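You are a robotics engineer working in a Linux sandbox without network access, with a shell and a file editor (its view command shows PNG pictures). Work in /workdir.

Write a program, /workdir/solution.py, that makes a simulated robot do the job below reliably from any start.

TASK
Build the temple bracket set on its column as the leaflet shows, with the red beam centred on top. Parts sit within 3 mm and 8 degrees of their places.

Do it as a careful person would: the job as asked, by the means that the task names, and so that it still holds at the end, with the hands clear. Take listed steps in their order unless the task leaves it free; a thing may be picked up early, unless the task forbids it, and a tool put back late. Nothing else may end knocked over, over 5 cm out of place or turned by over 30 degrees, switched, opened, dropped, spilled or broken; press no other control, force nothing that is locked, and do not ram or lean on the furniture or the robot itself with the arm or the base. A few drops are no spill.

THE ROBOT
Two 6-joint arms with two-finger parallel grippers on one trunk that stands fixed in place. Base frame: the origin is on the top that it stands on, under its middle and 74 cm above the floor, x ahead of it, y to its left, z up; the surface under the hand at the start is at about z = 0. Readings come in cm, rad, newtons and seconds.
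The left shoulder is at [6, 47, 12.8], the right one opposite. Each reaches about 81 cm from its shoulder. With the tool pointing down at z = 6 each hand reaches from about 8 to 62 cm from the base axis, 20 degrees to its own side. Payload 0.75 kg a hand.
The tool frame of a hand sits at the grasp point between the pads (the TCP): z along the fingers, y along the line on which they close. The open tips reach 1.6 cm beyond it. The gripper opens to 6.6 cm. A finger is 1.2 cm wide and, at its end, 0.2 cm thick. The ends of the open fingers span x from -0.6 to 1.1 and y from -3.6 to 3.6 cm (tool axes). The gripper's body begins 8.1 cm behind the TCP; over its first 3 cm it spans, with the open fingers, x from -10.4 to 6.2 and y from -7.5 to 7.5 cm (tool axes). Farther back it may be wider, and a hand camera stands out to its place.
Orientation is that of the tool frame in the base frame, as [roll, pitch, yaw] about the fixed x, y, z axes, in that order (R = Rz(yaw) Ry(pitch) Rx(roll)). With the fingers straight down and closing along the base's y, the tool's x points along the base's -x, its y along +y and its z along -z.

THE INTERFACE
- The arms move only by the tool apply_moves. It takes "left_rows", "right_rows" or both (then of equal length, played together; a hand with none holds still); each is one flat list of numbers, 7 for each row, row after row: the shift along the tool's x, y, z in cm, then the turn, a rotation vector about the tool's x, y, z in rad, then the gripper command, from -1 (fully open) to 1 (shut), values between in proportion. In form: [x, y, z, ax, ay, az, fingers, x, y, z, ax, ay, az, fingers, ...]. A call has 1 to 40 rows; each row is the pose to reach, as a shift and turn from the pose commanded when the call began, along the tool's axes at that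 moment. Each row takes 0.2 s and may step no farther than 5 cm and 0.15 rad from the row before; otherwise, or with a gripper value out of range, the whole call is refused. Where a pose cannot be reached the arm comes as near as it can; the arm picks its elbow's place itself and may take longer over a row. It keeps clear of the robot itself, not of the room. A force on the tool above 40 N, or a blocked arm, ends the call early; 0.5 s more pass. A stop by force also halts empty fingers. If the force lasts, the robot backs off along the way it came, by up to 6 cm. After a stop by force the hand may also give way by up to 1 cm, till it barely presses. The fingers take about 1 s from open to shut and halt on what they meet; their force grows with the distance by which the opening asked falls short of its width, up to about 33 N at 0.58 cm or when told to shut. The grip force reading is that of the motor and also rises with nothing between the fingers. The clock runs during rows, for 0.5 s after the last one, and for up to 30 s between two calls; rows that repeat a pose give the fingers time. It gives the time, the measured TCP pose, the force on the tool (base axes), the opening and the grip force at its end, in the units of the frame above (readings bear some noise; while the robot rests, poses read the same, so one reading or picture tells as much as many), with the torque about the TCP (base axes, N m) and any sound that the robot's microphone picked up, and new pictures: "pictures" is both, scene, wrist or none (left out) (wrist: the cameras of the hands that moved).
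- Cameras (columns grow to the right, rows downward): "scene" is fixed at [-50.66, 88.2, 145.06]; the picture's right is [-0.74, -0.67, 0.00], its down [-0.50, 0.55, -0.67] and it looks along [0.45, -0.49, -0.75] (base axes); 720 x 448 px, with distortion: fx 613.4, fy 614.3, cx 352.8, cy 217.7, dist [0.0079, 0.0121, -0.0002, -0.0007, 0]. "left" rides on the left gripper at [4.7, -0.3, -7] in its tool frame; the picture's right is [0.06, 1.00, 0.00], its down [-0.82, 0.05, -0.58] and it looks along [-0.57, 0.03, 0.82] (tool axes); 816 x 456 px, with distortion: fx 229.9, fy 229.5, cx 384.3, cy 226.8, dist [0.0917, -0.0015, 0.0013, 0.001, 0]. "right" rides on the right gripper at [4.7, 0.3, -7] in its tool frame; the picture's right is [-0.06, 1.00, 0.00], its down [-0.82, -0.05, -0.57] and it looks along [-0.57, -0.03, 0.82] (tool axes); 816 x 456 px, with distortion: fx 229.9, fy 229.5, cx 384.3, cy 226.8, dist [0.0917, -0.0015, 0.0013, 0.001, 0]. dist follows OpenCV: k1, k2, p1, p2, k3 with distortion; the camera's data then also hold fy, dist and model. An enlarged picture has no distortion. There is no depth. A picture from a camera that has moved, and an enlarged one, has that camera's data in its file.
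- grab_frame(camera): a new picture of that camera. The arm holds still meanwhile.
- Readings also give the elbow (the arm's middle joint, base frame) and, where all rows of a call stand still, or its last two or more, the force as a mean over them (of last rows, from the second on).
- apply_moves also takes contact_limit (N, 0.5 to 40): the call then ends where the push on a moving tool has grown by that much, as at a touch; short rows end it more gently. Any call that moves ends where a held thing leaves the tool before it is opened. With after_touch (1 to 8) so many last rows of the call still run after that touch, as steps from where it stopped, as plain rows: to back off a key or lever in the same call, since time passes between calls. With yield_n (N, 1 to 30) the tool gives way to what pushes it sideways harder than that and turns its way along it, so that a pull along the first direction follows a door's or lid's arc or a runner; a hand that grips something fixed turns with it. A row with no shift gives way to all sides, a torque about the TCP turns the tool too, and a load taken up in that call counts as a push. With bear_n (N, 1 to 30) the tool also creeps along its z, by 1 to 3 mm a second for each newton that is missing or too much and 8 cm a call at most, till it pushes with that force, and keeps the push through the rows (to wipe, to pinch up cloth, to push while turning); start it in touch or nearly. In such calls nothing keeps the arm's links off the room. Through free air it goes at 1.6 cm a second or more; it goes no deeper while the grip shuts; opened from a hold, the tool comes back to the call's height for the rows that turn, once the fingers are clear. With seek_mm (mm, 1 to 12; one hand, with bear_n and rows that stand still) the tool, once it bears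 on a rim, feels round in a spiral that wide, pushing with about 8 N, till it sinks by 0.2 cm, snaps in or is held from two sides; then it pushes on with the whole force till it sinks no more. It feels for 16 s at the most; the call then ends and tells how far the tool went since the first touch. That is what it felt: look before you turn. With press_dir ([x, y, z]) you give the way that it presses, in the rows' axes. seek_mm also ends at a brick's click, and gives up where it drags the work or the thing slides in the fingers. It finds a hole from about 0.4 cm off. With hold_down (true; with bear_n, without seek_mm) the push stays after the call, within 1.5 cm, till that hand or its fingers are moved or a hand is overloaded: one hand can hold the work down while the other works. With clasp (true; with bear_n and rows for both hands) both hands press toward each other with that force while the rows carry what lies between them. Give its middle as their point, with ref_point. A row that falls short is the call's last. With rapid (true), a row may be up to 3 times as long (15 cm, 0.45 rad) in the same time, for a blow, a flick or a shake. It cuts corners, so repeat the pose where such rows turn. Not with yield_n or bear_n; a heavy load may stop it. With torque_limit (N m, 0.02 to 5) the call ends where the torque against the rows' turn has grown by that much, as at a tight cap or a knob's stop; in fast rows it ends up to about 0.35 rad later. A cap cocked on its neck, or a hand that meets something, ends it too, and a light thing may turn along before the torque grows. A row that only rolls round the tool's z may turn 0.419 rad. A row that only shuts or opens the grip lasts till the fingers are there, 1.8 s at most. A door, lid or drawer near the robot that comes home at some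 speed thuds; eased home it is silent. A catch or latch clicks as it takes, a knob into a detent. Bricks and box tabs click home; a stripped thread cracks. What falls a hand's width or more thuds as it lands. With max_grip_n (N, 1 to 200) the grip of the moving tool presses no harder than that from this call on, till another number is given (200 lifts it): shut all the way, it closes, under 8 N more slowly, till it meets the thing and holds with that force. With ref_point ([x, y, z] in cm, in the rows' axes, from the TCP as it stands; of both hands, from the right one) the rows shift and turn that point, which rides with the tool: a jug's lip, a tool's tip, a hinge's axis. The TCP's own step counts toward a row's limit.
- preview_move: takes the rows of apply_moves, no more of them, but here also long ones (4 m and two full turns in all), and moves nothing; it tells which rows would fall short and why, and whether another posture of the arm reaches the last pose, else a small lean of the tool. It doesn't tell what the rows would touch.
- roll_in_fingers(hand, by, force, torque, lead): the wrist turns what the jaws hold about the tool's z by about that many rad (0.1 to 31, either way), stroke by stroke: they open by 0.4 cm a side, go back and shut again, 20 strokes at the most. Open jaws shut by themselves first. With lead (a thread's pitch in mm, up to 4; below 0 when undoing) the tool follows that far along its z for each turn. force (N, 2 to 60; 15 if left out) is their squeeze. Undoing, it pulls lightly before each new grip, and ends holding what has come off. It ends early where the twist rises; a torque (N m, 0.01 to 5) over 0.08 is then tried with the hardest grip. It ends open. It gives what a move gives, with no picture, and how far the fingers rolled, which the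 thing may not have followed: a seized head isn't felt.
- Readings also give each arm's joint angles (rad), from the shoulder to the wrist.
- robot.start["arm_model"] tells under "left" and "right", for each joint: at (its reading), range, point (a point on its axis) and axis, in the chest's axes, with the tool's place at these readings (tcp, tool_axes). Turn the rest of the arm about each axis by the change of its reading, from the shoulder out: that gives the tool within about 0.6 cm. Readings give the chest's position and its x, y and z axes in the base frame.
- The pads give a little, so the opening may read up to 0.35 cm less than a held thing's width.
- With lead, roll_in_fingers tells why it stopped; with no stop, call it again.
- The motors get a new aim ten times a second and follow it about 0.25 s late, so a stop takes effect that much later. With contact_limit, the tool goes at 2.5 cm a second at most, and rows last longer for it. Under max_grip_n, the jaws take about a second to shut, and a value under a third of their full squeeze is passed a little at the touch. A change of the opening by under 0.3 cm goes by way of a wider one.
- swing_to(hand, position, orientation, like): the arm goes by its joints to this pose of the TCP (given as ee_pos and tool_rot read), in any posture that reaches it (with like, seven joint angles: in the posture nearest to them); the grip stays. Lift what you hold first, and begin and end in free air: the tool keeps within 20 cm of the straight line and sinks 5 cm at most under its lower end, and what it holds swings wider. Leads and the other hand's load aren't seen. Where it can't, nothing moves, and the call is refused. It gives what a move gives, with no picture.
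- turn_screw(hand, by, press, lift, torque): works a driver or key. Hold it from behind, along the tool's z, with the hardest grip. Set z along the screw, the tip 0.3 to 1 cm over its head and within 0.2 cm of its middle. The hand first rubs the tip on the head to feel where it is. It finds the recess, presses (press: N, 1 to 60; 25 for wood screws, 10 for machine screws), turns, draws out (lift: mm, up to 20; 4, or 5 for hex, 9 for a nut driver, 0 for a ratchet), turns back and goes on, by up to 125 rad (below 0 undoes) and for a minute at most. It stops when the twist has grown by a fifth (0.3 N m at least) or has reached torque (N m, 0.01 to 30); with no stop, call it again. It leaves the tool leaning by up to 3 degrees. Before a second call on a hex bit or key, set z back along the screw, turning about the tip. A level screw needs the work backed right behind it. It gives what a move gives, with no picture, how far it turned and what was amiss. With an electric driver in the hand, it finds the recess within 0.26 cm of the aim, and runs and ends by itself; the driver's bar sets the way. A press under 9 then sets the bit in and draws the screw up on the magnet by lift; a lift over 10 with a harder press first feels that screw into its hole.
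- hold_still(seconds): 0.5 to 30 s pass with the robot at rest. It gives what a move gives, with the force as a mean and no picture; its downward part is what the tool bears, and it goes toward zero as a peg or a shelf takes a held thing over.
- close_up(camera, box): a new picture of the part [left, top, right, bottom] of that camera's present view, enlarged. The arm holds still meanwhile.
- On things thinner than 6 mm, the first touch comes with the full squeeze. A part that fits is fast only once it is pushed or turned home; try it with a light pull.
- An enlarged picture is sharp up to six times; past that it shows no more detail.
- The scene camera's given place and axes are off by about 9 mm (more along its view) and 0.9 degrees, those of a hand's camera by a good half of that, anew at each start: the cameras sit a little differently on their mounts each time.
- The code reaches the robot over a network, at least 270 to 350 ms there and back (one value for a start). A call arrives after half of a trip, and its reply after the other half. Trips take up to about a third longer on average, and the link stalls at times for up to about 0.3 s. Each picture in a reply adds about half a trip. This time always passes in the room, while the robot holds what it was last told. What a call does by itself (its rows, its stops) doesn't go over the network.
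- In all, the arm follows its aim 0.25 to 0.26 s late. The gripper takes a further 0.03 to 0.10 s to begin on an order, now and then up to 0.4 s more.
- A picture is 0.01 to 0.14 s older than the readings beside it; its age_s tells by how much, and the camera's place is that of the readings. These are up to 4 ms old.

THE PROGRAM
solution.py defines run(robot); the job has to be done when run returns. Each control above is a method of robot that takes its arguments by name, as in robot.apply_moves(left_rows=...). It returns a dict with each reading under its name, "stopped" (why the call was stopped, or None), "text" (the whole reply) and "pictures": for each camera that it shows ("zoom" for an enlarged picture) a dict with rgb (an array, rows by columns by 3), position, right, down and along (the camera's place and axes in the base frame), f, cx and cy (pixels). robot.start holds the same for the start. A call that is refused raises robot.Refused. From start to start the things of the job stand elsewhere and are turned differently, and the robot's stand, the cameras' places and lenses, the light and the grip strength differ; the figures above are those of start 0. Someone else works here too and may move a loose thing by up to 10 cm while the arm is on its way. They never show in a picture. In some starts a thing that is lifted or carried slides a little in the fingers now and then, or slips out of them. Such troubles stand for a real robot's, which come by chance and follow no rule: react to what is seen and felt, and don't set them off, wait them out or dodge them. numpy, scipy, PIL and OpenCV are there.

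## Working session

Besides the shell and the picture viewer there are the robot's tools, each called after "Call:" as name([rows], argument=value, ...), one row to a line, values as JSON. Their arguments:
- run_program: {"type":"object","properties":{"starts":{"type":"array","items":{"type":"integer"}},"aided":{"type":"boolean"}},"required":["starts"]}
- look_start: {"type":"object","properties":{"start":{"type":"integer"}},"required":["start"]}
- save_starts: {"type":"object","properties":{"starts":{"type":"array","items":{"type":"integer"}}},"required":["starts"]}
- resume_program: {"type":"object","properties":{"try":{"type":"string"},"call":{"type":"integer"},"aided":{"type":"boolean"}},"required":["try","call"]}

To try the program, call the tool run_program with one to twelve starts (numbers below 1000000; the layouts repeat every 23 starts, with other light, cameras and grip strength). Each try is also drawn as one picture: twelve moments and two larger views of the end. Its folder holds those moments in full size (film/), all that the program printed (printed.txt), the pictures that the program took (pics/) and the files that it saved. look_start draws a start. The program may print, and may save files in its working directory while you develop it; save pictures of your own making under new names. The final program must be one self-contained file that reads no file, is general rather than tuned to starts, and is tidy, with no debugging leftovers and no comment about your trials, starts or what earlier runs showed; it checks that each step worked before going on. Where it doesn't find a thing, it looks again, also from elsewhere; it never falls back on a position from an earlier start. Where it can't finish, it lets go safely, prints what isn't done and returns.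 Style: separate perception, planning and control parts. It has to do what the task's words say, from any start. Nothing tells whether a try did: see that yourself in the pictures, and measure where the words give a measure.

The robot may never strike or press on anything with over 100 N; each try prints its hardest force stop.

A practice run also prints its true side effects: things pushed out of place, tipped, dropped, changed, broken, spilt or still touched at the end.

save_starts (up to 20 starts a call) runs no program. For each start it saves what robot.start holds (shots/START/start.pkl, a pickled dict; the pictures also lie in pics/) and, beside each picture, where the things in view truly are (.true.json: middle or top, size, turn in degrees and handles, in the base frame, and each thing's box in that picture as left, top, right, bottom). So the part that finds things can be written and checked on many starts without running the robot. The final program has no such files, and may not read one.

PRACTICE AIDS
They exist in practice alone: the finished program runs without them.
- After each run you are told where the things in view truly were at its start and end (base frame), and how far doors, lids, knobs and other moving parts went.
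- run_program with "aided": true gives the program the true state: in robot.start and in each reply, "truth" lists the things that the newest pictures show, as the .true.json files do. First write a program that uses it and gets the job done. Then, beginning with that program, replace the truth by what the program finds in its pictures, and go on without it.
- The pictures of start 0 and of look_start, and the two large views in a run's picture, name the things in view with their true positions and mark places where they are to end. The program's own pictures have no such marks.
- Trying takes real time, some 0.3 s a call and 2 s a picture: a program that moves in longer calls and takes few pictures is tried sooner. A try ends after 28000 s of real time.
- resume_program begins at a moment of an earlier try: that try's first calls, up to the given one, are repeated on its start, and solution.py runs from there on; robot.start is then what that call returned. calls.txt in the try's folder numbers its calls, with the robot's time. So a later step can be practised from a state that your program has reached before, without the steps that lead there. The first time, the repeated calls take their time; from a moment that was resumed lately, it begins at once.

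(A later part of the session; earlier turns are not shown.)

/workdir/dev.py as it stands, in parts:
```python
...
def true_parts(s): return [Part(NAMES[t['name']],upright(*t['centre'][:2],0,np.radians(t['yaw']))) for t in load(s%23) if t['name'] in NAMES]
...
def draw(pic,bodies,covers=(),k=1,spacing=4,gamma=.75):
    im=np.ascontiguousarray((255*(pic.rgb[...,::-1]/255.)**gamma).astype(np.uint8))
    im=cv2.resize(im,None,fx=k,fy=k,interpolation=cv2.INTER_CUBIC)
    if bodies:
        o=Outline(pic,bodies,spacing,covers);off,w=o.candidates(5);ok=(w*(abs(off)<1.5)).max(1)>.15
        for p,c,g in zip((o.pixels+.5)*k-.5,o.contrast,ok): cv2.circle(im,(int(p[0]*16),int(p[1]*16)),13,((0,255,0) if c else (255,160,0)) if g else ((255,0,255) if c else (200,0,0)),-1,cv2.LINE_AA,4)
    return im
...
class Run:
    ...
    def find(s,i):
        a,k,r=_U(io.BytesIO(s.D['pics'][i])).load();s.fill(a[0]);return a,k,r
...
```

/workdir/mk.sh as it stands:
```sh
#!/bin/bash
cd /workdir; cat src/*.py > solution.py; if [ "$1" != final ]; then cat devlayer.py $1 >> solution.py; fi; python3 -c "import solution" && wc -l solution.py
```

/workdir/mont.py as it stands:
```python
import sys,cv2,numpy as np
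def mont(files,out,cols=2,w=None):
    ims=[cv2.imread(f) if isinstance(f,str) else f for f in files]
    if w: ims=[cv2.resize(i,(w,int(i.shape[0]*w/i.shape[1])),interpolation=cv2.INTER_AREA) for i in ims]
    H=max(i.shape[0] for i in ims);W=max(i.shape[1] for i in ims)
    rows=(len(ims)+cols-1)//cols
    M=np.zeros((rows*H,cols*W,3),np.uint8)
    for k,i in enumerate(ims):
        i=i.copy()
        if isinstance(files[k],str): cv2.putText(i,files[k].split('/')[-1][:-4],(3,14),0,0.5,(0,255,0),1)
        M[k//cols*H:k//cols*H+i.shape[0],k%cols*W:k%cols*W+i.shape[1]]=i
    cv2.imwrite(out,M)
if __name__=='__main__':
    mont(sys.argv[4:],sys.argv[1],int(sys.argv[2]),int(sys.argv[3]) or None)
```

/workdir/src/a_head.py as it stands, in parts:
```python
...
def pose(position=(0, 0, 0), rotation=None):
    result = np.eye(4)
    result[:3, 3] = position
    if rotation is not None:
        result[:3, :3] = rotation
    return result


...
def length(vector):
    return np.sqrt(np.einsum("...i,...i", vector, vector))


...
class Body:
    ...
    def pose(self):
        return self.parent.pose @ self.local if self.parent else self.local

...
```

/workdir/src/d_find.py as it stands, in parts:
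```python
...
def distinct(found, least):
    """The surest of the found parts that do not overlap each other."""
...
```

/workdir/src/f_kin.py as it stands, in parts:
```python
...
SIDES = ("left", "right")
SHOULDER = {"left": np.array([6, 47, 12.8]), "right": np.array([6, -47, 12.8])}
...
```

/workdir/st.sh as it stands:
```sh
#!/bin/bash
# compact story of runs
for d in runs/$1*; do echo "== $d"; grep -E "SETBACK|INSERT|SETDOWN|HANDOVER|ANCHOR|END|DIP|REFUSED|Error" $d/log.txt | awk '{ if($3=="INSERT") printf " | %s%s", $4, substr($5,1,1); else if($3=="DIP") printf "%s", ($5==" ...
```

```bash
cd /workdir; cat t_mock.py show.py t_slips.py t_finds.py; cat crop.py
```

```text
"""control-flow smoke test: belief = truth, dead-band arm"""
from dev import *
ROOMS=pickle.load(open('rooms.pkl','rb'))
class Mock:
    Refused=Refused
    def __init__(s,n):
        s.n=n;s.start=pickle.load(open(f'shots/{n}/start.pkl','rb'));s.r=dict(s.start);s.calls=0
    def apply_moves(s,**k):
        (key,rows),=k.items();side=key[:-5];arm=s.B.arms[SIDES.index(side)];rows=np.reshape(rows,(-1,7));s.calls+=1
        assert len(rows)<=40
        P=[np.eye(4)]+[moved(np.eye(4),r[:6]) for r in rows];q=arm.joints
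        for a,b in zip(P,P[1:]):
            d=difference(b,a);assert length(d[:3])<=5 and length(d[3:])<=.15,d
            c=joints_for(side,arm.command@b);q=np.clip(q,c-arm.lead(q,1)+arm.slack,c-arm.lead(q,-1)+arm.slack)
        q=q+RANDOM.normal(0,.0006,6)
        s.r[side+'_joint angles']=np.insert(q*((-1,1,1,-1,1,-1) if side=='left' else 1),2,0)
        w=(1-rows[-1,6])*3.3;s.r[side+'_opening']=w if w>0 else (arm.opening if arm.held else s.width-.05)
        s.r.update(stopped=None,text='');return s.r
    def swing_to(s,hand,position,orientation,like):
        arm=s.B.arms[SIDES.index(hand)];s.calls+=1;q=arm.joints
        c=joints_for(hand,moved(pose(position,Rotation.from_euler('xyz',orientation).as_matrix()),RANDOM.normal(0,1,6)*np.repeat([.035,.0015],3)))
        q=np.clip(q,c-arm.lead(q,1)+arm.slack,c-arm.lead(q,-1)+arm.slack)
        s.r[hand+'_joint angles']=np.insert(q*JOINT_SIGNS[hand],2,0);s.r.update(stopped=None,text='');return s.r
    def preview_move(s,**k): return {'text':'ok'}
def play(n,change=None):
    m=Mock(n);B=m.B=Builder(m);b=B.bench;P=true_parts(n)
    if change: change(P)
    w,_,l=ROOMS[n];w=w.copy();w[1,3]=min(w[1,3],-59)
    b.room=[Body(block((0,30),(-150,150),(-1,150)),w),Body(Shape([Solid([(back,y,z) for back,z in[(0,0),(16,26.5),(19.5,0)] for y in(-22,22)])]),l)]
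    def survey(*a,**k): b.loose+=P;P.clear()
    b.survey=survey
    for f in 'measure_room calibrate scan sight sight_held sight_structure find_structure'.split(): setattr(b,f,lambda *a,**k:True)
    close=B.close_on
    def close_on(mv): m.width=mv.grasp.width;close(mv)
    B.close_on=close_on;t=time.process_time();B.build();print(n,'built',len(b.built),'calls',m.calls,'%.0fs'%(time.process_time()-t))
if __name__=='__main__':
    for n in sys.argv[1:]: play(int(n))
"""show.py run [cols width] items: N = fit after, -N = fit before, fN = find, pN = picture"""
from dev import *
R=Run(sys.argv[1]);ims=[]
for x in sys.argv[4:]:
    n=len(ims)
    if x[0]=='f': a,k,r=R.find(int(x[1:]));ims.append(draw(a[0],distinct(dict(r),.55)))
    elif x[0]=='p': ims.append(cv2.imread(R.files[int(x[1:])]))
    else:
        a,k=R.fit(abs(int(x)),x[0]!='-');ims+=[draw(p,a[1],a[3] if len(a)>3 else (),spacing=6) for p in a[0]]
    for im in ims[n:]: cv2.putText(im,x,(4,22),0,.8,(0,255,255),2)
mont(ims,'v/a.png',int(sys.argv[2]),int(sys.argv[3]) or None)
import glob,re,sys
for d in sorted(glob.glob('runs/0*')):
    try: L=open(d+'/log.txt').read().split('\n')
    except: continue
    t0=None;n=0;last=''
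    for l in L:
        w=l.split()
        if len(w)<3: continue
        if w[2]=='opening': t0=float(w[0]);n+=1
        if w[2]=='TAKE': last=' '.join(w[2:5]);t0=None
        if w[2] in('INSERT','SETDOWN','LINEUP'): last+=' '+w[2]
        if w[2]=='REPLY' and 'left the' in l: print(d[5:],'grasp#',n+(t0 is None),last[:50],'dt',None if t0 is None else round(float(w[0])-t0,1),re.search(r'row \d+',l).group(0), l[l.index('['):][:60])
    if n: print('   ',d[5:],n,end=';')
"""re-run all find calls of runs; classify against start truth"""
from dev import *
import re
rows=[]
for name in sys.argv[1:]:
  for d in sorted(glob.glob('runs/'+name)):
    R=Run(d[5:]);s=int(re.search(r'start(\d+)',d).group(1));T=true_parts(s)
    for i in range(len(R.D['pics'])):
        a,k,r=R.find(i);r=find_parts(*a,**k);r=[(p,r[p]) for p in distinct(r,.4)]
        if not r: print(d[5:],i,'nothing')
        for p,su in r:
            t=min([t for t in T if t.kind is p.kind],key=lambda t:apart(t,p));dy=np.degrees(wrap(yaw_of(p.pose)-yaw_of(t.pose),p.kind.period))
            ok=apart(t,p)<4
            rows.append((a[0].name=='scene',p.kind.name,ok and abs(dy)<10,ok,su,p.score,p.match.border,p.match.folds,p.match.samples,d[5:],i,p.pose[:2,3].round(1)))
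pickle.dump(rows,open('rows.pkl','wb'))
for sc in (0,1):
  for kn in sorted({r[1] for r in rows}):
    g=np.array([r[4:9] for r in rows if r[0]==sc and r[1]==kn and r[2]]).reshape(-1,5)
    if len(g): print('scene' if sc else 'hand',kn,len(g),'min',g.min(0),'q20',np.quantile(g,.2,axis=0))
    for r in rows:
        if r[0]==sc and r[1]==kn and not r[2] and r[4]>.62: print('    ','yaw' if r[3] else 'FALSE',np.array(r[4:9]),*r[9:])
"""crop.py run cols width items(fit numbers; suffix h = hand only, s = side only, r = raw): crops about the structure's top"""
from dev import *
R=Run(sys.argv[1]);ims=[]
for x in sys.argv[4:]:
    a,k=R.fit(int(x.rstrip('hsr')))
    for p in a[0]:
        sc=p.name=='scene'
        if ('h' in x and sc) or ('s' in x and not sc): continue
        im=draw(p,[] if 'r' in x else a[1],a[3] if len(a)>3 else (),spacing=7);h,w=im.shape[:2]
        if sc:
            c=p.project(carry(a[1][0].pose,[0,0,14])).astype(int);x0,y0=max(c[0]-200,0),max(c[1]-140,0);im=im[y0:y0+280,x0:x0+400].copy()
        else: im=im[:int(h*.75),int(w*.2):int(w*.8)].copy()
        cv2.putText(im,x,(4,22),0,.7,(0,255,255),2);ims.append(im)
mont(ims,'v/a.png',int(sys.argv[2]),int(sys.argv[3]) or None)
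```

```bash
cd /workdir; export OMP_NUM_THREADS=1 OPENBLAS_NUM_THREADS=1; sed -i "s/^    close=B.close_on/    b.tipped_since=lambda *a:False\n    close=B.close_on/" t_mock.py; ./mk.sh; python3 t_mock.py 0 15; df -h /workdir | tail -1; du -sh runs
```

```text
2308 solution.py
0 built 14 calls 260 6s
15 built 14 calls 278 7s
/dev/vda        252G  4.8G   77G   6% /
3.3G	runs
```

Call:
run_program(starts=[24,25,27,29,30,31,32,34,35,37])

```text
start 24: the program ran to its end; ended at 1011 s after 840 calls; force stops 0; side effects: none; picture: runs/025_start24/film.png
truly, at the start (base frame, cm): stone-footed column middle [34.7, -11.5, 4.5], turned -91.0 degrees; large bearing block middle [22.4, 10.1, 1.8], turned -72.0 degrees; short reddish arm middle [16.1, -11.3, 1.6], turned 65.0 degrees; short black arm middle [30.3, 16.8, 1.6], turned 0.0 degrees; long reddish arm middle [41.5, 10.9, 1.6], turned -89.0 degrees; long black arm middle [46.2, 9.2, 1.6], turned -90.0 degrees; small bearing block middle [47.1, -17.0, 1.2], turned -89.0 degrees; small bearing block middle [52.1, -40.0, 1.2], turned -17.0 degrees; small bearing block middle [37.1, -23.1, 1.2], turned 145.0 degrees; small bearing block middle [22.0, -32.6, 1.2], turned 146.0 degrees; small bearing block middle [20.9, -40.4, 1.2], turned 111.0 degrees; small bearing block middle [27.9, -41.6, 1.2], turned -53.0 degrees; small bearing block middle [26.2, -55.3, 1.2], turned 118.0 degrees; eave beam middle [41.4, -43.4, 1.2], turned 105.0 degrees; arch panel middle [39.8, 48.6, 6.5], turned 0.0 degrees; lattice panel middle [39.8, 44.2, 6.5], turned 0.0 degrees
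truly, at the end (base frame, cm): stone-footed column middle [34.7, -11.5, 4.5], turned -91.0 degrees; large bearing block middle [34.7, -11.5, 9.6], turned -1.0 degrees; short reddish arm middle [34.6, -11.5, 11.4], turned -91.0 degrees; short black arm middle [34.7, -11.5, 11.4], turned 179.0 degrees; long reddish arm middle [34.7, -11.5, 15.3], turned -91.0 degrees; long black arm middle [34.7, -11.6, 15.3], turned -1.0 degrees; small bearing block middle [39.9, -11.6, 13.6], turned 179.0 degrees; small bearing block middle [34.7, -6.2, 13.5], turned -91.0 degrees; small bearing block middle [29.4, -11.4, 13.6], turned 179.0 degrees; small bearing block middle [34.6, -16.9, 13.5], turned 89.0 degrees; small bearing block middle [34.5, -20.5, 17.4], turned -91.0 degrees; small bearing block middle [34.8, -2.5, 17.4], turned -91.0 degrees; small bearing block middle [34.6, -11.5, 17.4], turned 89.0 degrees; eave beam middle [34.6, -11.5, 18.8], turned -91.0 degrees; arch panel middle [39.8, 48.6, 6.5], turned 0.0 degrees; lattice panel middle [39.8, 44.2, 6.5], turned 0.0 degrees
Setback: the right arm was stopped: stopped in row 10 (right hand): the held thing left the tool; the commanded pose is now the measured one
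Setback: the small block is not where it was
Setback: the small block is not where it was

start 25: the program ran to its end; ended at 729 s after 625 calls; force stops 2, the hardest at 45 N; side effects: none; picture: runs/025_start25/film.png
truly, at the start (base frame, cm): stone-footed column middle [38.2, -31.9, 4.5], turned 92.0 degrees; large bearing block middle [25.0, -21.3, 1.8], turned -164.0 degrees; short reddish arm middle [14.0, -10.3, 1.6], turned -110.0 degrees; short black arm middle [31.1, 7.8, 1.6], turned -139.0 degrees; long reddish arm middle [51.1, 6.3, 1.6], turned 67.0 degrees; long black arm middle [49.0, -26.9, 1.6], turned 75.0 degrees; small bearing block middle [38.1, -20.0, 1.2], turned 24.0 degrees; small bearing block middle [46.2, -49.6, 1.2], turned -174.0 degrees; small bearing block middle [44.5, -61.0, 1.2], turned -113.0 degrees; small bearing block middle [16.6, -33.1, 1.2], turned 168.0 degrees; small bearing block middle [40.1, -50.9, 1.2], turned 154.0 degrees; small bearing block middle [30.9, -73.1, 1.2], turned 83.0 degrees; small bearing block middle [25.6, -34.4, 1.2], turned 160.0 degrees; eave beam middle [27.1, -59.6, 1.2], turned 18.0 degrees; lattice panel middle [39.8, 38.0, 6.5], turned 0.0 degrees; arch panel middle [39.8, 33.6, 6.5], turned 0.0 degrees
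truly, at the end (base frame, cm): stone-footed column middle [38.2, -31.9, 4.5], turned 92.0 degrees; large bearing block middle [38.2, -31.9, 9.6], turned -88.0 degrees; short reddish arm middle [38.2, -31.9, 11.4], turned -88.0 degrees; short black arm middle [38.2, -31.9, 11.4], turned 2.0 degrees; long reddish arm middle [38.3, -31.8, 15.3], turned 92.0 degrees; long black arm middle [38.3, -31.8, 15.3], turned -178.0 degrees; small bearing block middle [43.5, -31.7, 13.6], turned -178.0 degrees; small bearing block middle [38.4, -37.2, 13.5], turned -88.0 degrees; small bearing block middle [38.3, -31.7, 17.4], turned -88.0 degrees; small bearing block middle [38.0, -22.8, 17.4], turned 92.0 degrees; small bearing block middle [38.1, -26.5, 13.5], turned 92.0 degrees; small bearing block middle [38.6, -40.8, 17.4], turned 92.0 degrees; small bearing block middle [32.8, -32.0, 13.6], turned -178.0 degrees; eave beam middle [38.3, -31.7, 18.8], turned 92.0 degrees; lattice panel middle [39.8, 38.0, 6.5], turned 0.0 degrees; arch panel middle [39.8, 33.6, 6.5], turned 0.0 degrees
Setback: the right arm was stopped: stopped (right hand): the force on the tool passed its limit at 42 N (the readings are from after the stop); the commanded pose is now the measured one
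Setback: the right arm was stopped: stopped in row 3 (right hand): the force on the tool passed its limit at 45 N (the readings are from after the stop); the commanded pose is now the measured one
Setback: the red beam is not where it was

start 27: the program ran to its end; ended at 848 s after 332 calls; force stops 0; side effects: none; picture: runs/025_start27/film.png
truly, at the start (base frame, cm): stone-footed column middle [40.2, -15.6, 4.5], turned -106.0 degrees; large bearing block middle [32.4, 2.8, 1.8], turned -106.0 degrees; short reddish arm middle [62.5, 9.9, 1.6], turned -48.0 degrees; short black arm middle [27.6, 20.9, 1.6], turned 146.0 degrees; long reddish arm middle [47.2, 5.0, 1.6], turned -83.0 degrees; long black arm middle [25.4, -6.7, 1.6], turned -94.0 degrees; small bearing block middle [45.9, -27.5, 1.2], turned 173.0 degrees; small bearing block middle [40.3, -34.4, 1.2], turned -36.0 degrees; small bearing block middle [27.8, -35.9, 1.2], turned 139.0 degrees; small bearing block middle [26.5, -44.3, 1.2], turned 145.0 degrees; small bearing block middle [38.5, -27.8, 1.2], turned -33.0 degrees; small bearing block middle [19.9, -38.3, 1.2], turned 140.0 degrees; small bearing block middle [14.3, -59.5, 1.2], turned 55.0 degrees; eave beam middle [39.8, -51.5, 1.2], turned -76.0 degrees; arch panel middle [39.8, 43.6, 6.5], turned 0.0 degrees; lattice panel middle [39.8, 48.0, 6.5], turned 0.0 degrees
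truly, at the end (base frame, cm): stone-footed column middle [40.2, -15.6, 4.5], turned -106.0 degrees; large bearing block middle [32.4, 2.8, 1.8], turned -106.0 degrees; short reddish arm middle [62.5, 9.9, 1.6], turned -48.0 degrees; short black arm middle [27.6, 20.9, 1.6], turned 146.0 degrees; long reddish arm middle [47.2, 5.0, 1.6], turned -83.0 degrees; long black arm middle [25.4, -6.7, 1.6], turned -94.0 degrees; small bearing block middle [45.9, -27.5, 1.2], turned 173.0 degrees; small bearing block middle [40.3, -34.4, 1.2], turned -36.0 degrees; small bearing block middle [27.8, -35.9, 1.2], turned 139.0 degrees; small bearing block middle [26.5, -44.3, 1.2], turned 145.0 degrees; small bearing block middle [38.5, -27.8, 1.2], turned -33.0 degrees; small bearing block middle [19.9, -38.3, 1.2], turned 140.0 degrees; small bearing block middle [14.3, -59.5, 1.2], turned 55.0 degrees; eave beam middle [39.8, -51.5, 1.2], turned -76.0 degrees; arch panel middle [39.8, 43.6, 6.5], turned 0.0 degrees; lattice panel middle [39.8, 48.0, 6.5], turned 0.0 degrees
Setback: a small block is not to be seen
Setback: a small block is not to be seen
Setback: a small block is not to be seen
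Setback: a small block is not to be seen
Setback: a small block is not to be seen
Setback: a small block is not to be seen
Setback: a small block is not to be seen
Setback: a small block is not to be seen
Setback: a small block is not to be seen
Setback: a small block is not to be seen
Not done: column, large block, short reddish arm, short black arm, small block, small block, small block, small block, long reddish arm, long black arm, small block, small block, small block, red beam

start 29: the program ran to its end; ended at 980 s after 775 calls; force stops 0; side effects: none; picture: runs/025_start29/film.png
truly, at the start (base frame, cm): stone-footed column middle [40.1, -18.8, 4.5], turned 20.0 degrees; large bearing block middle [23.7, -0.3, 1.8], turned -101.0 degrees; short reddish arm middle [17.6, 17.3, 1.6], turned -92.0 degrees; short black arm middle [28.4, 14.7, 1.6], turned -102.0 degrees; long reddish arm middle [38.9, 23.5, 1.6], turned 87.0 degrees; long black arm middle [44.9, 13.6, 1.6], turned -84.0 degrees; small bearing block middle [38.1, 7.3, 1.2], turned -42.0 degrees; small bearing block middle [35.8, -0.8, 1.2], turned -73.0 degrees; small bearing block middle [30.0, -7.7, 1.2], turned -142.0 degrees; small bearing block middle [22.2, -10.6, 1.2], turned 82.0 degrees; small bearing block middle [37.5, -40.8, 1.2], turned 137.0 degrees; small bearing block middle [27.7, -47.8, 1.2], turned -117.0 degrees; small bearing block middle [19.4, -40.1, 1.2], turned 48.0 degrees; eave beam middle [46.6, -43.4, 1.2], turned -82.0 degrees; leaflet middle [64.0, -7.6, 13.3], turned -87.0 degrees; leaf halo middle [39.8, 40.2, 6.6], turned 0.0 degrees
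truly, at the end (base frame, cm): stone-footed column middle [40.1, -18.8, 4.5], turned 20.0 degrees; large bearing block middle [40.1, -18.8, 9.6], turned -160.0 degrees; short reddish arm middle [40.1, -18.8, 11.4], turned -160.0 degrees; short black arm middle [40.1, -18.8, 11.4], turned 110.0 degrees; long reddish arm middle [40.1, -18.7, 15.3], turned 19.0 degrees; long black arm middle [40.1, -18.8, 15.3], turned 110.0 degrees; small bearing block middle [31.7, -21.7, 17.4], turned -160.0 degrees; small bearing block middle [41.9, -23.8, 13.6], turned -70.0 degrees; small bearing block middle [38.3, -13.8, 13.6], turned -70.0 degrees; small bearing block middle [45.1, -17.0, 13.5], turned 20.0 degrees; small bearing block middle [35.1, -20.5, 13.5], turned 20.0 degrees; small bearing block middle [40.1, -18.8, 17.4], turned 20.0 degrees; small bearing block middle [48.6, -15.7, 17.4], turned -160.0 degrees; eave beam middle [40.1, -18.8, 18.8], turned 20.0 degrees; plain panel middle [39.8, 44.7, 6.5], turned 0.0 degrees; leaf halo middle [39.8, 40.2, 6.6], turned 0.0 degrees
Setback: the short reddish arm is not where it was
Setback: the short black arm is not where it was
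Setback: the short black arm is not where it was
Setback: the red beam is not where it was
Setback: the red beam is not where it was

start 30: the program ran to its end; ended at 809 s after 664 calls; force stops 0; side effects: none; picture: runs/025_start30/film.png
truly, at the start (base frame, cm): stone-footed column middle [42.7, -20.9, 4.5], turned -177.0 degrees; large bearing block middle [40.7, 7.0, 1.8], turned 117.0 degrees; short reddish arm middle [20.9, 4.7, 1.6], turned 100.0 degrees; short black arm middle [44.9, 24.1, 1.6], turned -63.0 degrees; long reddish arm middle [30.2, -2.7, 1.6], turned 76.0 degrees; long black arm middle [12.9, 6.2, 1.6], turned 75.0 degrees; small bearing block middle [37.8, -1.7, 1.2], turned 134.0 degrees; small bearing block middle [20.3, -30.0, 1.2], turned -10.0 degrees; small bearing block middle [31.2, -50.6, 1.2], turned -5.0 degrees; small bearing block middle [38.0, -48.9, 1.2], turned 132.0 degrees; small bearing block middle [41.5, -35.3, 1.2], turned 65.0 degrees; small bearing block middle [21.7, -24.0, 1.2], turned -50.0 degrees; small bearing block middle [22.0, -41.1, 1.2], turned -11.0 degrees; eave beam middle [48.7, -47.2, 1.2], turned 93.0 degrees; arch panel middle [39.8, 48.6, 6.5], turned 0.0 degrees; lattice panel middle [39.8, 44.2, 6.5], turned 0.0 degrees
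truly, at the end (base frame, cm): stone-footed column middle [42.7, -20.9, 4.5], turned -177.0 degrees; large bearing block middle [42.7, -20.9, 9.6], turned 93.0 degrees; short reddish arm middle [42.7, -20.9, 11.4], turned -177.0 degrees; short black arm middle [42.7, -20.9, 11.4], turned 93.0 degrees; long reddish arm middle [42.7, -20.9, 15.3], turned 3.0 degrees; long black arm middle [42.7, -20.9, 15.3], turned -88.0 degrees; small bearing block middle [43.0, -26.2, 13.6], turned 93.0 degrees; small bearing block middle [37.3, -21.1, 13.5], turned -177.0 degrees; small bearing block middle [51.7, -20.5, 17.4], turned 3.0 degrees; small bearing block middle [42.7, -20.9, 17.4], turned 3.0 degrees; small bearing block middle [42.5, -15.6, 13.6], turned 92.0 degrees; small bearing block middle [47.9, -20.6, 13.5], turned -177.0 degrees; small bearing block middle [33.7, -21.3, 17.4], turned -177.0 degrees; eave beam middle [42.7, -20.9, 18.8], turned -177.0 degrees; arch panel middle [39.8, 48.6, 6.5], turned 0.0 degrees; lattice panel middle [39.8, 44.2, 6.5], turned 0.0 degrees
Setback: the right arm was stopped: stopped in row 1 (right hand): the held thing left the tool; the commanded pose is now the measured one

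start 31: the program ran to its end; ended at 812 s after 504 calls; force stops 0; side effects: none; picture: runs/025_start31/film.png
truly, at the start (base frame, cm): stone-footed column middle [41.3, -0.2, 4.5], turned -158.0 degrees; large bearing block middle [31.0, -13.7, 1.8], turned -67.0 degrees; short reddish arm middle [21.3, 0.9, 1.6], turned 107.0 degrees; short black arm middle [32.4, 19.9, 1.6], turned -83.0 degrees; long reddish arm middle [42.8, 19.0, 1.6], turned -111.0 degrees; long black arm middle [10.7, 22.3, 1.6], turned 149.0 degrees; small bearing block middle [19.1, -17.8, 1.2], turned -143.0 degrees; small bearing block middle [28.5, -40.9, 1.2], turned -47.0 degrees; small bearing block middle [43.6, -18.0, 1.2], turned -56.0 degrees; small bearing block middle [30.9, -28.8, 1.2], turned 57.0 degrees; small bearing block middle [17.8, -33.9, 1.2], turned 12.0 degrees; small bearing block middle [46.8, -52.5, 1.2], turned 115.0 degrees; small bearing block middle [20.9, -45.4, 1.2], turned -6.0 degrees; eave beam middle [49.9, -41.8, 1.2], turned -9.0 degrees; lattice panel middle [39.8, 49.2, 6.5], turned 0.0 degrees; plain panel middle [39.8, 44.8, 6.5], turned 0.0 degrees
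truly, at the end (base frame, cm): stone-footed column middle [34.1, -2.2, 4.5], turned -158.0 degrees; large bearing block middle [34.0, -2.2, 9.6], turned 22.0 degrees; short reddish arm middle [34.0, -2.2, 11.4], turned -158.0 degrees; short black arm middle [34.0, -2.2, 11.4], turned 111.0 degrees; long reddish arm middle [42.8, 19.0, 1.6], turned -111.0 degrees; long black arm middle [10.7, 22.3, 1.6], turned 149.0 degrees; small bearing block middle [19.1, -17.8, 1.2], turned -143.0 degrees; small bearing block middle [28.5, -40.9, 1.2], turned -47.0 degrees; small bearing block middle [43.6, -18.0, 1.2], turned -56.0 degrees; small bearing block middle [30.9, -28.8, 1.2], turned 57.0 degrees; small bearing block middle [17.8, -33.9, 1.2], turned 12.0 degrees; small bearing block middle [46.8, -52.5, 1.2], turned 115.0 degrees; small bearing block middle [20.9, -45.4, 1.2], turned -6.0 degrees; eave beam middle [49.9, -41.8, 1.2], turned -9.0 degrees; plain panel middle [38.4, 45.8, 6.5], turned -1.0 degrees; leaf halo middle [38.5, 41.1, 6.6], turned -1.0 degrees
Setback: the right camera does not show the fingers clearly
Setback: a small block is not to be seen
Setback: a small block is not to be seen
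Setback: the large block and its seat do not show clearly
Setback: the small block is not where it was
Setback: a small block is not to be seen
Setback: the small block is not where it was
Setback: a small block is not to be seen
Setback: the small block is not where it was
Setback: a small block is not to be seen
Setback: a small block is not to be seen
Setback: a small block is not to be seen
Setback: a small block is not to be seen
Setback: a small block is not to be seen
Not done: small block, small block, small block, small block, long reddish arm, long black arm, small block, small block, small block, red beam

start 32: the program ran to its end; ended at 799 s after 651 calls; force stops 0; side effects: none; picture: runs/025_start32/film.png
truly, at the start (base frame, cm): stone-footed column middle [40.5, -1.3, 4.5], turned 6.0 degrees; large bearing block middle [32.1, -27.1, 1.8], turned 95.0 degrees; short reddish arm middle [17.6, -4.9, 1.6], turned -176.0 degrees; short black arm middle [23.0, 17.1, 1.6], turned -70.0 degrees; long reddish arm middle [38.2, 19.2, 1.6], turned 128.0 degrees; long black arm middle [61.0, 21.7, 1.6], turned -80.0 degrees; small bearing block middle [36.7, -11.7, 1.2], turned -95.0 degrees; small bearing block middle [42.2, -15.7, 1.2], turned 110.0 degrees; small bearing block middle [27.8, -42.1, 1.2], turned -96.0 degrees; small bearing block middle [30.3, -13.5, 1.2], turned 169.0 degrees; small bearing block middle [18.9, -14.9, 1.2], turned 50.0 degrees; small bearing block middle [25.5, -19.3, 1.2], turned -79.0 degrees; small bearing block middle [48.6, -40.3, 1.2], turned -36.0 degrees; eave beam middle [48.3, -23.9, 1.2], turned -88.0 degrees; leaflet middle [64.1, -18.1, 13.3], turned -93.0 degrees; leaf halo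 middle [39.8, 40.2, 6.6], turned 0.0 degrees
truly, at the end (base frame, cm): stone-footed column middle [40.5, -1.3, 4.5], turned 6.0 degrees; large bearing block middle [40.5, -1.3, 9.6], turned -83.0 degrees; short reddish arm middle [40.5, -1.3, 11.4], turned 7.0 degrees; short black arm middle [40.6, -1.3, 11.4], turned 97.0 degrees; long reddish arm middle [40.6, -1.2, 15.3], turned 7.0 degrees; long black arm middle [40.6, -1.2, 15.3], turned -84.0 degrees; small bearing block middle [40.0, 4.0, 13.6], turned -84.0 degrees; small bearing block middle [41.2, -6.6, 13.6], turned 97.0 degrees; small bearing block middle [40.6, -1.2, 17.4], turned 6.0 degrees; small bearing block middle [45.8, -0.7, 13.5], turned -173.0 degrees; small bearing block middle [31.6, -2.2, 17.4], turned 6.0 degrees; small bearing block middle [49.5, -0.2, 17.4], turned -174.0 degrees; small bearing block middle [35.2, -1.9, 13.5], turned 7.0 degrees; eave beam middle [40.7, -1.3, 18.8], turned -174.0 degrees; plain panel middle [39.8, 44.7, 6.5], turned 0.0 degrees; lattice panel middle [39.8, 49.2, 6.5], turned 0.0 degrees

start 34: the program ran to its end; ended at 437 s after 272 calls; force stops 0; side effects: none; picture: runs/025_start34/film.png
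truly, at the start (base frame, cm): stone-footed column middle [19.6, -7.1, 4.5], turned 7.0 degrees; large bearing block middle [24.4, 6.0, 1.8], turned 162.0 degrees; short reddish arm middle [8.2, 16.2, 1.6], turned 138.0 degrees; short black arm middle [25.2, 15.3, 1.6], turned -152.0 degrees; long reddish arm middle [37.2, 15.8, 1.6], turned 88.0 degrees; long black arm middle [46.4, 7.9, 1.6], turned -61.0 degrees; small bearing block middle [41.2, -41.9, 1.2], turned 134.0 degrees; small bearing block middle [44.7, -15.1, 1.2], turned -23.0 degrees; small bearing block middle [48.6, -47.6, 1.2], turned 91.0 degrees; small bearing block middle [33.0, -23.8, 1.2], turned -20.0 degrees; small bearing block middle [33.9, -29.6, 1.2], turned -34.0 degrees; small bearing block middle [21.6, -30.3, 1.2], turned 83.0 degrees; small bearing block middle [29.3, -54.0, 1.2], turned -36.0 degrees; eave beam middle [52.7, -35.7, 1.2], turned 173.0 degrees; lattice panel middle [39.8, 49.2, 6.5], turned 0.0 degrees; plain panel middle [39.8, 44.8, 6.5], turned 0.0 degrees
truly, at the end (base frame, cm): stone-footed column middle [19.5, -6.5, 4.5], turned 6.0 degrees; large bearing block middle [19.4, -6.5, 9.6], turned 96.0 degrees; short reddish arm middle [19.4, -7.0, 12.2], turned -174.0 degrees; short black arm middle [35.8, -7.6, 1.6], turned -119.0 degrees; long reddish arm middle [37.2, 15.8, 1.6], turned 88.0 degrees; long black arm middle [46.4, 7.9, 1.6], turned -61.0 degrees; small bearing block middle [41.2, -41.9, 1.2], turned 134.0 degrees; small bearing block middle [44.7, -15.1, 1.2], turned -23.0 degrees; small bearing block middle [48.6, -47.6, 1.2], turned 91.0 degrees; small bearing block middle [33.0, -23.8, 1.2], turned -20.0 degrees; small bearing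 block middle [33.9, -29.6, 1.2], turned -34.0 degrees; small bearing block middle [21.6, -30.3, 1.2], turned 83.0 degrees; small bearing block middle [29.3, -54.0, 1.2], turned -36.0 degrees; eave beam middle [52.7, -35.7, 1.2], turned 173.0 degrees; plain panel middle [39.8, 44.8, 6.5], turned 0.0 degrees; lattice panel middle [39.8, 49.2, 6.5], turned 0.0 degrees
Setback: the large block does not show under the hand
Setback: the short black arm and its seat do not show clearly
Setback: the short black arm and its seat do not show clearly
Setback: the short black arm and its seat do not show clearly
Setback: the short black arm and its seat do not show clearly
Setback: the short black arm and its seat do not show clearly
Setback: the short black arm and its seat do not show clearly
Setback: the short black arm and its seat do not show clearly
Setback: the short black arm and its seat do not show clearly
Setback: the short black arm and its seat do not show clearly
Setback: the short black arm and its seat do not show clearly
Not done: short black arm, small block, small block, small block, small block, long reddish arm, long black arm, small block, small block, small block, red beam

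start 35: the program ran to its end; ended at 877 s after 328 calls; force stops 0; side effects: none; picture: runs/025_start35/film.png
truly, at the start (base frame, cm): stone-footed column middle [27.2, -3.2, 4.5], turned 173.0 degrees; large bearing block middle [10.9, -18.8, 1.8], turned -69.0 degrees; short reddish arm middle [11.5, 16.7, 1.6], turned 113.0 degrees; short black arm middle [25.3, 7.5, 1.6], turned 178.0 degrees; long reddish arm middle [40.3, 14.7, 1.6], turned -176.0 degrees; long black arm middle [48.2, -1.9, 1.6], turned -94.0 degrees; small bearing block middle [20.1, -52.4, 1.2], turned -15.0 degrees; small bearing block middle [27.0, -21.6, 1.2], turned 131.0 degrees; small bearing block middle [50.2, -23.4, 1.2], turned -147.0 degrees; small bearing block middle [41.6, -36.6, 1.2], turned 24.0 degrees; small bearing block middle [38.4, -10.6, 1.2], turned -162.0 degrees; small bearing block middle [23.6, -32.4, 1.2], turned -164.0 degrees; small bearing block middle [43.0, -24.0, 1.2], turned -160.0 degrees; eave beam middle [58.4, -37.8, 1.2], turned -5.0 degrees; lattice panel middle [39.8, 49.2, 6.5], turned 0.0 degrees; arch panel middle [39.8, 53.6, 6.5], turned 0.0 degrees
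truly, at the end (base frame, cm): stone-footed column middle [27.2, -3.2, 4.5], turned 173.0 degrees; large bearing block middle [10.9, -18.8, 1.8], turned -69.0 degrees; short reddish arm middle [11.5, 16.7, 1.6], turned 113.0 degrees; short black arm middle [25.3, 7.5, 1.6], turned 178.0 degrees; long reddish arm middle [40.3, 14.7, 1.6], turned -176.0 degrees; long black arm middle [48.2, -1.9, 1.6], turned -94.0 degrees; small bearing block middle [20.1, -52.4, 1.2], turned -15.0 degrees; small bearing block middle [27.0, -21.6, 1.2], turned 131.0 degrees; small bearing block middle [50.2, -23.4, 1.2], turned -147.0 degrees; small bearing block middle [41.6, -36.6, 1.2], turned 24.0 degrees; small bearing block middle [38.4, -10.6, 1.2], turned -162.0 degrees; small bearing block middle [23.6, -32.4, 1.2], turned -164.0 degrees; small bearing block middle [43.0, -24.0, 1.2], turned -160.0 degrees; eave beam middle [58.4, -37.8, 1.2], turned -5.0 degrees; plain panel middle [39.8, 44.8, 6.5], turned 0.0 degrees; lattice panel middle [39.8, 49.2, 6.5], turned 0.0 degrees
Setback: a small block is not to be seen
Setback: a small block is not to be seen
Setback: a small block is not to be seen
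Setback: a small block is not to be seen
Setback: a small block is not to be seen
Setback: a small block is not to be seen
Setback: a small block is not to be seen
Setback: a small block is not to be seen
Setback: a small block is not to be seen
Setback: a small block is not to be seen
Not done: column, large block, short reddish arm, short black arm, small block, small block, small block, small block, long reddish arm, long black arm, small block, small block, small block, red beam

start 37: the program ran to its end; ended at 885 s after 713 calls; force stops 0; side effects: none; picture: runs/025_start37/film.png
truly, at the start (base frame, cm): stone-footed column middle [31.3, -14.4, 4.5], turned -133.0 degrees; large bearing block middle [52.9, 21.9, 1.8], turned 96.0 degrees; short reddish arm middle [6.6, 20.0, 1.6], turned -45.0 degrees; short black arm middle [28.8, 23.4, 1.6], turned 131.0 degrees; long reddish arm middle [45.8, 20.7, 1.6], turned 94.0 degrees; long black arm middle [40.2, 2.4, 1.6], turned -11.0 degrees; small bearing block middle [39.8, -39.5, 1.2], turned 64.0 degrees; small bearing block middle [16.2, -6.5, 1.2], turned -20.0 degrees; small bearing block middle [45.9, -23.6, 1.2], turned -137.0 degrees; small bearing block middle [43.9, -52.6, 1.2], turned 21.0 degrees; small bearing block middle [33.8, -41.4, 1.2], turned 118.0 degrees; small bearing block middle [24.5, -42.4, 1.2], turned 18.0 degrees; small bearing block middle [37.5, -52.4, 1.2], turned 170.0 degrees; eave beam middle [38.9, -31.9, 1.2], turned 173.0 degrees; lattice panel middle [39.8, 49.2, 6.5], turned 0.0 degrees; plain panel middle [39.8, 44.8, 6.5], turned 0.0 degrees
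truly, at the end (base frame, cm): stone-footed column middle [31.3, -14.4, 4.5], turned -133.0 degrees; large bearing block middle [31.2, -14.4, 9.6], turned 47.0 degrees; short reddish arm middle [31.3, -14.4, 11.4], turned 47.0 degrees; short black arm middle [31.2, -14.4, 11.4], turned 137.0 degrees; long reddish arm middle [31.2, -14.4, 15.3], turned -134.0 degrees; long black arm middle [31.2, -14.4, 15.3], turned 137.0 degrees; small bearing block middle [27.6, -18.3, 13.5], turned 46.0 degrees; small bearing block middle [27.3, -10.8, 13.6], turned -43.0 degrees; small bearing block middle [35.0, -18.0, 13.6], turned -43.0 degrees; small bearing block middle [25.0, -20.9, 17.4], turned 47.0 degrees; small bearing block middle [34.9, -10.5, 13.5], turned -134.0 degrees; small bearing block middle [31.2, -14.4, 17.4], turned 47.0 degrees; small bearing block middle [37.4, -7.9, 17.4], turned -133.0 degrees; eave beam middle [31.2, -14.4, 18.8], turned -133.0 degrees; plain panel middle [39.8, 44.8, 6.5], turned 0.0 degrees; lattice panel middle [39.8, 49.2, 6.5], turned 0.0 degrees
Setback: the left camera does not show the fingers clearly
Setback: the right arm was stopped: stopped in row 1 (right hand): the held thing left the tool; the commanded pose is now the measured one
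Setback: the left arm was stopped: stopped in row 16 (left hand): the held thing left the tool; the commanded pose is now the measured one
```

```bash
cd /workdir; ./st.sh 025 | cut -c1-400 | uniq | head -120; grep -E "find|room" runs/025_start27/log.txt | head -18 | cut -c1-330
```

```text
== runs/025_start24
 | 1r+ | 2r+ sd | 3r+-++ | 4r-+ | 5r+ | 6r
   c407 SETBACK the right arm was stopped: stopped in row 10 (right hand): the held thing left the tool; the commanded pose is now t | 6r+ | 7r+ sd | 8r+ sd | 9r++ | 10r+
   c654 SETBACK the small block is not where it was sd | 11r+
   c730 SETBACK the small block is not where it was | 12r+ | 13r+
   c840 END cpu 136
== runs/025_start25

   c25 SETBACK the right arm was stopped: stopped (right hand): the force on the tool passed its limit at 42 N (the readings are fro
   c32 SETBACK the right arm was stopped: stopped in row 3 (right hand): the force on the tool passed its limit at 45 N (the reading | 1r+ | 2r+ | 3r++ | 4r+ | 5r+ | 6r+ | 7r+ | 8r+ | 9r++ | 10r+ | 11r+ | 12r+
   c585 SETBACK the red beam is not where it was | 13r+
   c625 END cpu 71
== runs/025_start27

     10    c34 SETBACK a small block is not to be seen
   c332 END cpu 446
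== runs/025_start29
 | 1r+
   c73 SETBACK the short reddish arm is not where it was | 2r+
   c133 SETBACK the short black arm is not where it was
   c140 SETBACK the short black arm is not where it was | 3r+-++ | 4r+ | 5r+ | 6r+ | 7r+ sd | 8r+ sd | 9r++ | 10r+ | 11r+ sd | 12r+
   c713 SETBACK the red beam is not where it was
   c715 SETBACK the red beam is not where it was | 13r+
   c775 END cpu 156
== runs/025_start30
 | 1r+ | 2r+ sd | 3r++ | 4r+ | 5r+ | 6r+ | 7r+ | 8r
   c343 SETBACK the right arm was stopped: stopped in row 1 (right hand): the held thing left the tool; the commanded pose is now th | 8r+ | 9r+-++ | 10r+ | 11r+ | 12r+ | 13r+
   c664 END cpu 93
== runs/025_start31

   c4 SETBACK the right camera does not show the fingers clearly
   c36 SETBACK a small block is not to be seen
   c69 SETBACK a small block is not to be seen | 1r
   c97 SETBACK the large block and its seat do not show clearly | 1r+ | 2r+ | 3l+-++
   c307 SETBACK the small block is not where it was
   c333 SETBACK a small block is not to be seen
   c340 SETBACK the small block is not where it was
   c366 SETBACK a small block is not to be seen
   c373 SETBACK the small block is not where it was
      5    c399 SETBACK a small block is not to be seen
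   c504 END cpu 267
== runs/025_start32
 | 1r+ | 2r+ | 3l++ | 4r+ | 5r+ | 6r+ | 7r+ sd | 8r+ | 9l++ | 10r+ | 11r+ | 12r+ | 13r+
   c651 END cpu 115
== runs/025_start34

   c22 SETBACK the large block does not show under the hand | 1l+ | 2r+ | 3l++
   c152 SETBACK the short black arm and its seat do not show clearly | 3l
   c158 SETBACK the short black arm and its seat do not show clearly sd | 3r
   c181 SETBACK the short black arm and its seat do not show clearly | 3r
   c185 SETBACK the short black arm and its seat do not show clearly sd | 3r
   c207 SETBACK the short black arm and its seat do not show clearly | 3r
   c211 SETBACK the short black arm and its seat do not show clearly sd | 3r
   c233 SETBACK the short black arm and its seat do not show clearly | 3r
   c237 SETBACK the short black arm and its seat do not show clearly sd | 3r
   c259 SETBACK the short black arm and its seat do not show clearly | 3r
   c263 SETBACK the short black arm and its seat do not show clearly sd
   c272 END cpu 105
== runs/025_start35

     10    c30 SETBACK a small block is not to be seen
   c328 END cpu 433
== runs/025_start37

   c2 SETBACK the left camera does not show the fingers clearly | 1l+ sd | 2r
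   c97 SETBACK the right arm was stopped: stopped in row 1 (right hand): the held thing left the tool; the commanded pose is now the | 2r+ | 3l
   c161 SETBACK the left arm was stopped: stopped in row 16 (left hand): the held thing left the tool; the commanded pose is now the
   c180 HANDOVER left sd | 3r++ | 4r+ | 5r+ | 6r+ | 7r+ sd | 8r+ | 9r++ | 10r+ | 11r+ | 12r+ | 13r+
   c713 END cpu 120
   4.0 c5  find0 p 2 sb 0.98 (21.1 -35.2 140 t0); sb 0.79 (27.7 -41.0 146 t0); rb 0.78 (41.0 -48.2 104 t0)
   4.0 c6  find1 p 3 sb 0.96 (21.1 -35.3 140 t0); sb 0.93 (28.9 -32.9 140 t0); c 0.91 (41.4 -13.1 74 t0); sb 0.89 (47.0 -24.6 -7 t0); sb 0.84 (27.7 -41.0 145 t0); rb 0.80 (41.0 -48.3 104 t0); sb 0.79 (39.7 -25.0 147 t0); sb 0.72 (41.3 -31.3 144 t0)
   4.0 c7  find2 p 4 lba 0.93 (26.5 -4.3 86 t0); c 0.90 (41.4 -13.1 74 t0); lb 0.89 (33.5 5.1 75 t0); sb 0.87 (21.2 -35.3 141 t0); sra 0.85 (64.0 12.2 133 t0); sb 0.85 (28.9 -32.9 140 t0); lra 0.84 (48.4 7.3 97 t0); sb 0.79 (39.7 -25.0 149 t0); sb 0.78 (47.1 -24.6 171 t0); sb 0.68 (41.3 -31.2 143 t0); lba 0.61 (63.0 -23.6 157 t9
   4.0 c8  find3 p 5 lba 0.95 (26.5 -4.3 86 t0); lra 0.93 (48.4 7.3 97 t0); lb 0.92 (33.5 5.1 75 t0); sra 0.85 (64.0 12.2 133 t0); sba 0.71 (28.7 22.9 147 t0)
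   4.0 c9 room [[44.5, -64.9], [54.8, -20.5], [74.3, 0.0]] 3
  24.9 c11  find4 p 7 lb 0.99 (31.9 1.1 78 t0); sb 0.98 (47.5 -28.1 -3 t0); c 0.97 (40.8 -16.4 78 t0); sra 0.76 (46.9 0.9 100 t0)
  24.9 c12 room [[44.5, -67.2], [53.8, -22.5], [73.3, 0.0]] 3
  33.1 c15  find5 p 9 sba 0.78 (24.7 21.5 149 t0); sb 0.58 (32.2 6.2 -1 t64)
  39.4 c17  find6 p 10 sra 0.88 (60.9 10.2 135 t0)
  43.8 c19  find7 p 11 lb 0.99 (32.5 2.8 74 t0); lra 0.94 (47.5 5.5 96 t0)
  47.6 c21  find8 p 12 lb 0.83 (32.6 3.9 75 t0)
  55.9 c24  find9 p 13 sb 1.00 (39.5 -27.8 148 t0); lb 0.96 (33.2 3.0 74 t0); lba 0.94 (26.1 -6.6 86 t0); c 0.64 (41.3 -15.6 74 t0)
  59.8 c26  find10 p 14 lb 0.99 (32.5 2.7 75 t0); c 0.97 (40.4 -15.6 74 t0); sb 0.96 (46.1 -27.5 173 t0); lra 0.74 (47.3 5.0 97 t0)
  64.8 c28  find11 p 15 sb 0.99 (28.0 -36.1 140 t0); sb 0.96 (26.8 -44.5 146 t0); sb 0.93 (38.7 -27.9 147 t0); c 0.89 (40.4 -15.5 75 t0); rb 0.83 (40.2 -51.9 104 t0); sb 0.81 (46.1 -27.5 4 t0); sb 0.62 (40.3 -34.6 156 t0)
  70.3 c30  find12 p 16 sb 1.00 (40.0 -34.4 144 t0); sb 0.96 (45.6 -27.4 -7 t0); c 0.91 (39.9 -15.4 74 t0); sb 0.86 (38.2 -27.7 147 t0)
  74.7 c32  find13 p 17 rb 1.00 (39.9 -50.9 104 t0); sb 1.00 (45.8 -26.8 -7 t0); sb 0.96 (38.3 -27.1 148 t0); sb 0.89 (40.2 -33.8 145 t0)
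  78.1 c34  find14 p 18 sb 1.00 (26.7 -43.9 146 t0); sb 1.00 (27.9 -35.5 140 t0); sb 0.93 (38.6 -27.3 146 t0); rb 0.90 (40.0 -51.2 105 t0)
  82.7 c38  find15 p 21 sb 0.96 (20.2 -37.8 140 t0); sb 0.94 (28.0 -35.4 140 t0); sb 0.82 (26.8 -43.5 145 t0); rb 0.78 (40.1 -50.8 104 t0)
```

```bash
cd /workdir; python3 - <<'E'
from dev import *
ims=[]
for s,n in ((27,2),(31,5),(35,2)):
    R=Run(f'025_start{s}');a,k,r=R.find(0);ims.append(draw(a[0],distinct(dict(r),.55)))
R=Run('025_start27');a,k,r=R.find(14);ims.append(draw(a[0],distinct(dict(r),.55)))
mont(ims,'v/a.png',2,800)
for s in range(23):
    T=true_parts(s)
    print(s,[(p.kind.name[:7],p.pose[:2,3].round(0).tolist(),round(float(min(length(p.pose[:2,3]-SHOULDER[k][:2]) for k in SIDES)),1)) for p in T if min(length(p.pose[:2,3]-SHOULDER[k][:2]) for k in SIDES)<17 or p.pose[1,3]<-58])
E
```

```text
0 []
1 [('small b', [21.0, -40.0], 16.3)]
2 [('small b', [44.0, -61.0], 40.9), ('small b', [31.0, -73.0], 36.1), ('red bea', [27.0, -60.0], 24.6)]
3 [('small b', [21.0, -46.0], 15.4)]
4 [('small b', [20.0, -38.0], 16.4), ('small b', [14.0, -60.0], 15.0)]
5 []
6 [('small b', [19.0, -40.0], 15.1)]
7 []
8 [('small b', [21.0, -45.0], 15.0)]
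9 []
10 [('small b', [19.0, -42.0], 13.5)]
11 []
12 [('small b', [20.0, -52.0], 15.1)]
13 []
14 []
15 [('small b', [15.0, -38.0], 13.3)]
16 []
17 [('small b', [12.0, -33.0], 15.2)]
18 [('small b', [22.0, -42.0], 17.0)]
19 [('small b', [21.0, -53.0], 16.4)]
20 []
21 []
22 [('small b', [39.0, -58.0], 35.1)]
```

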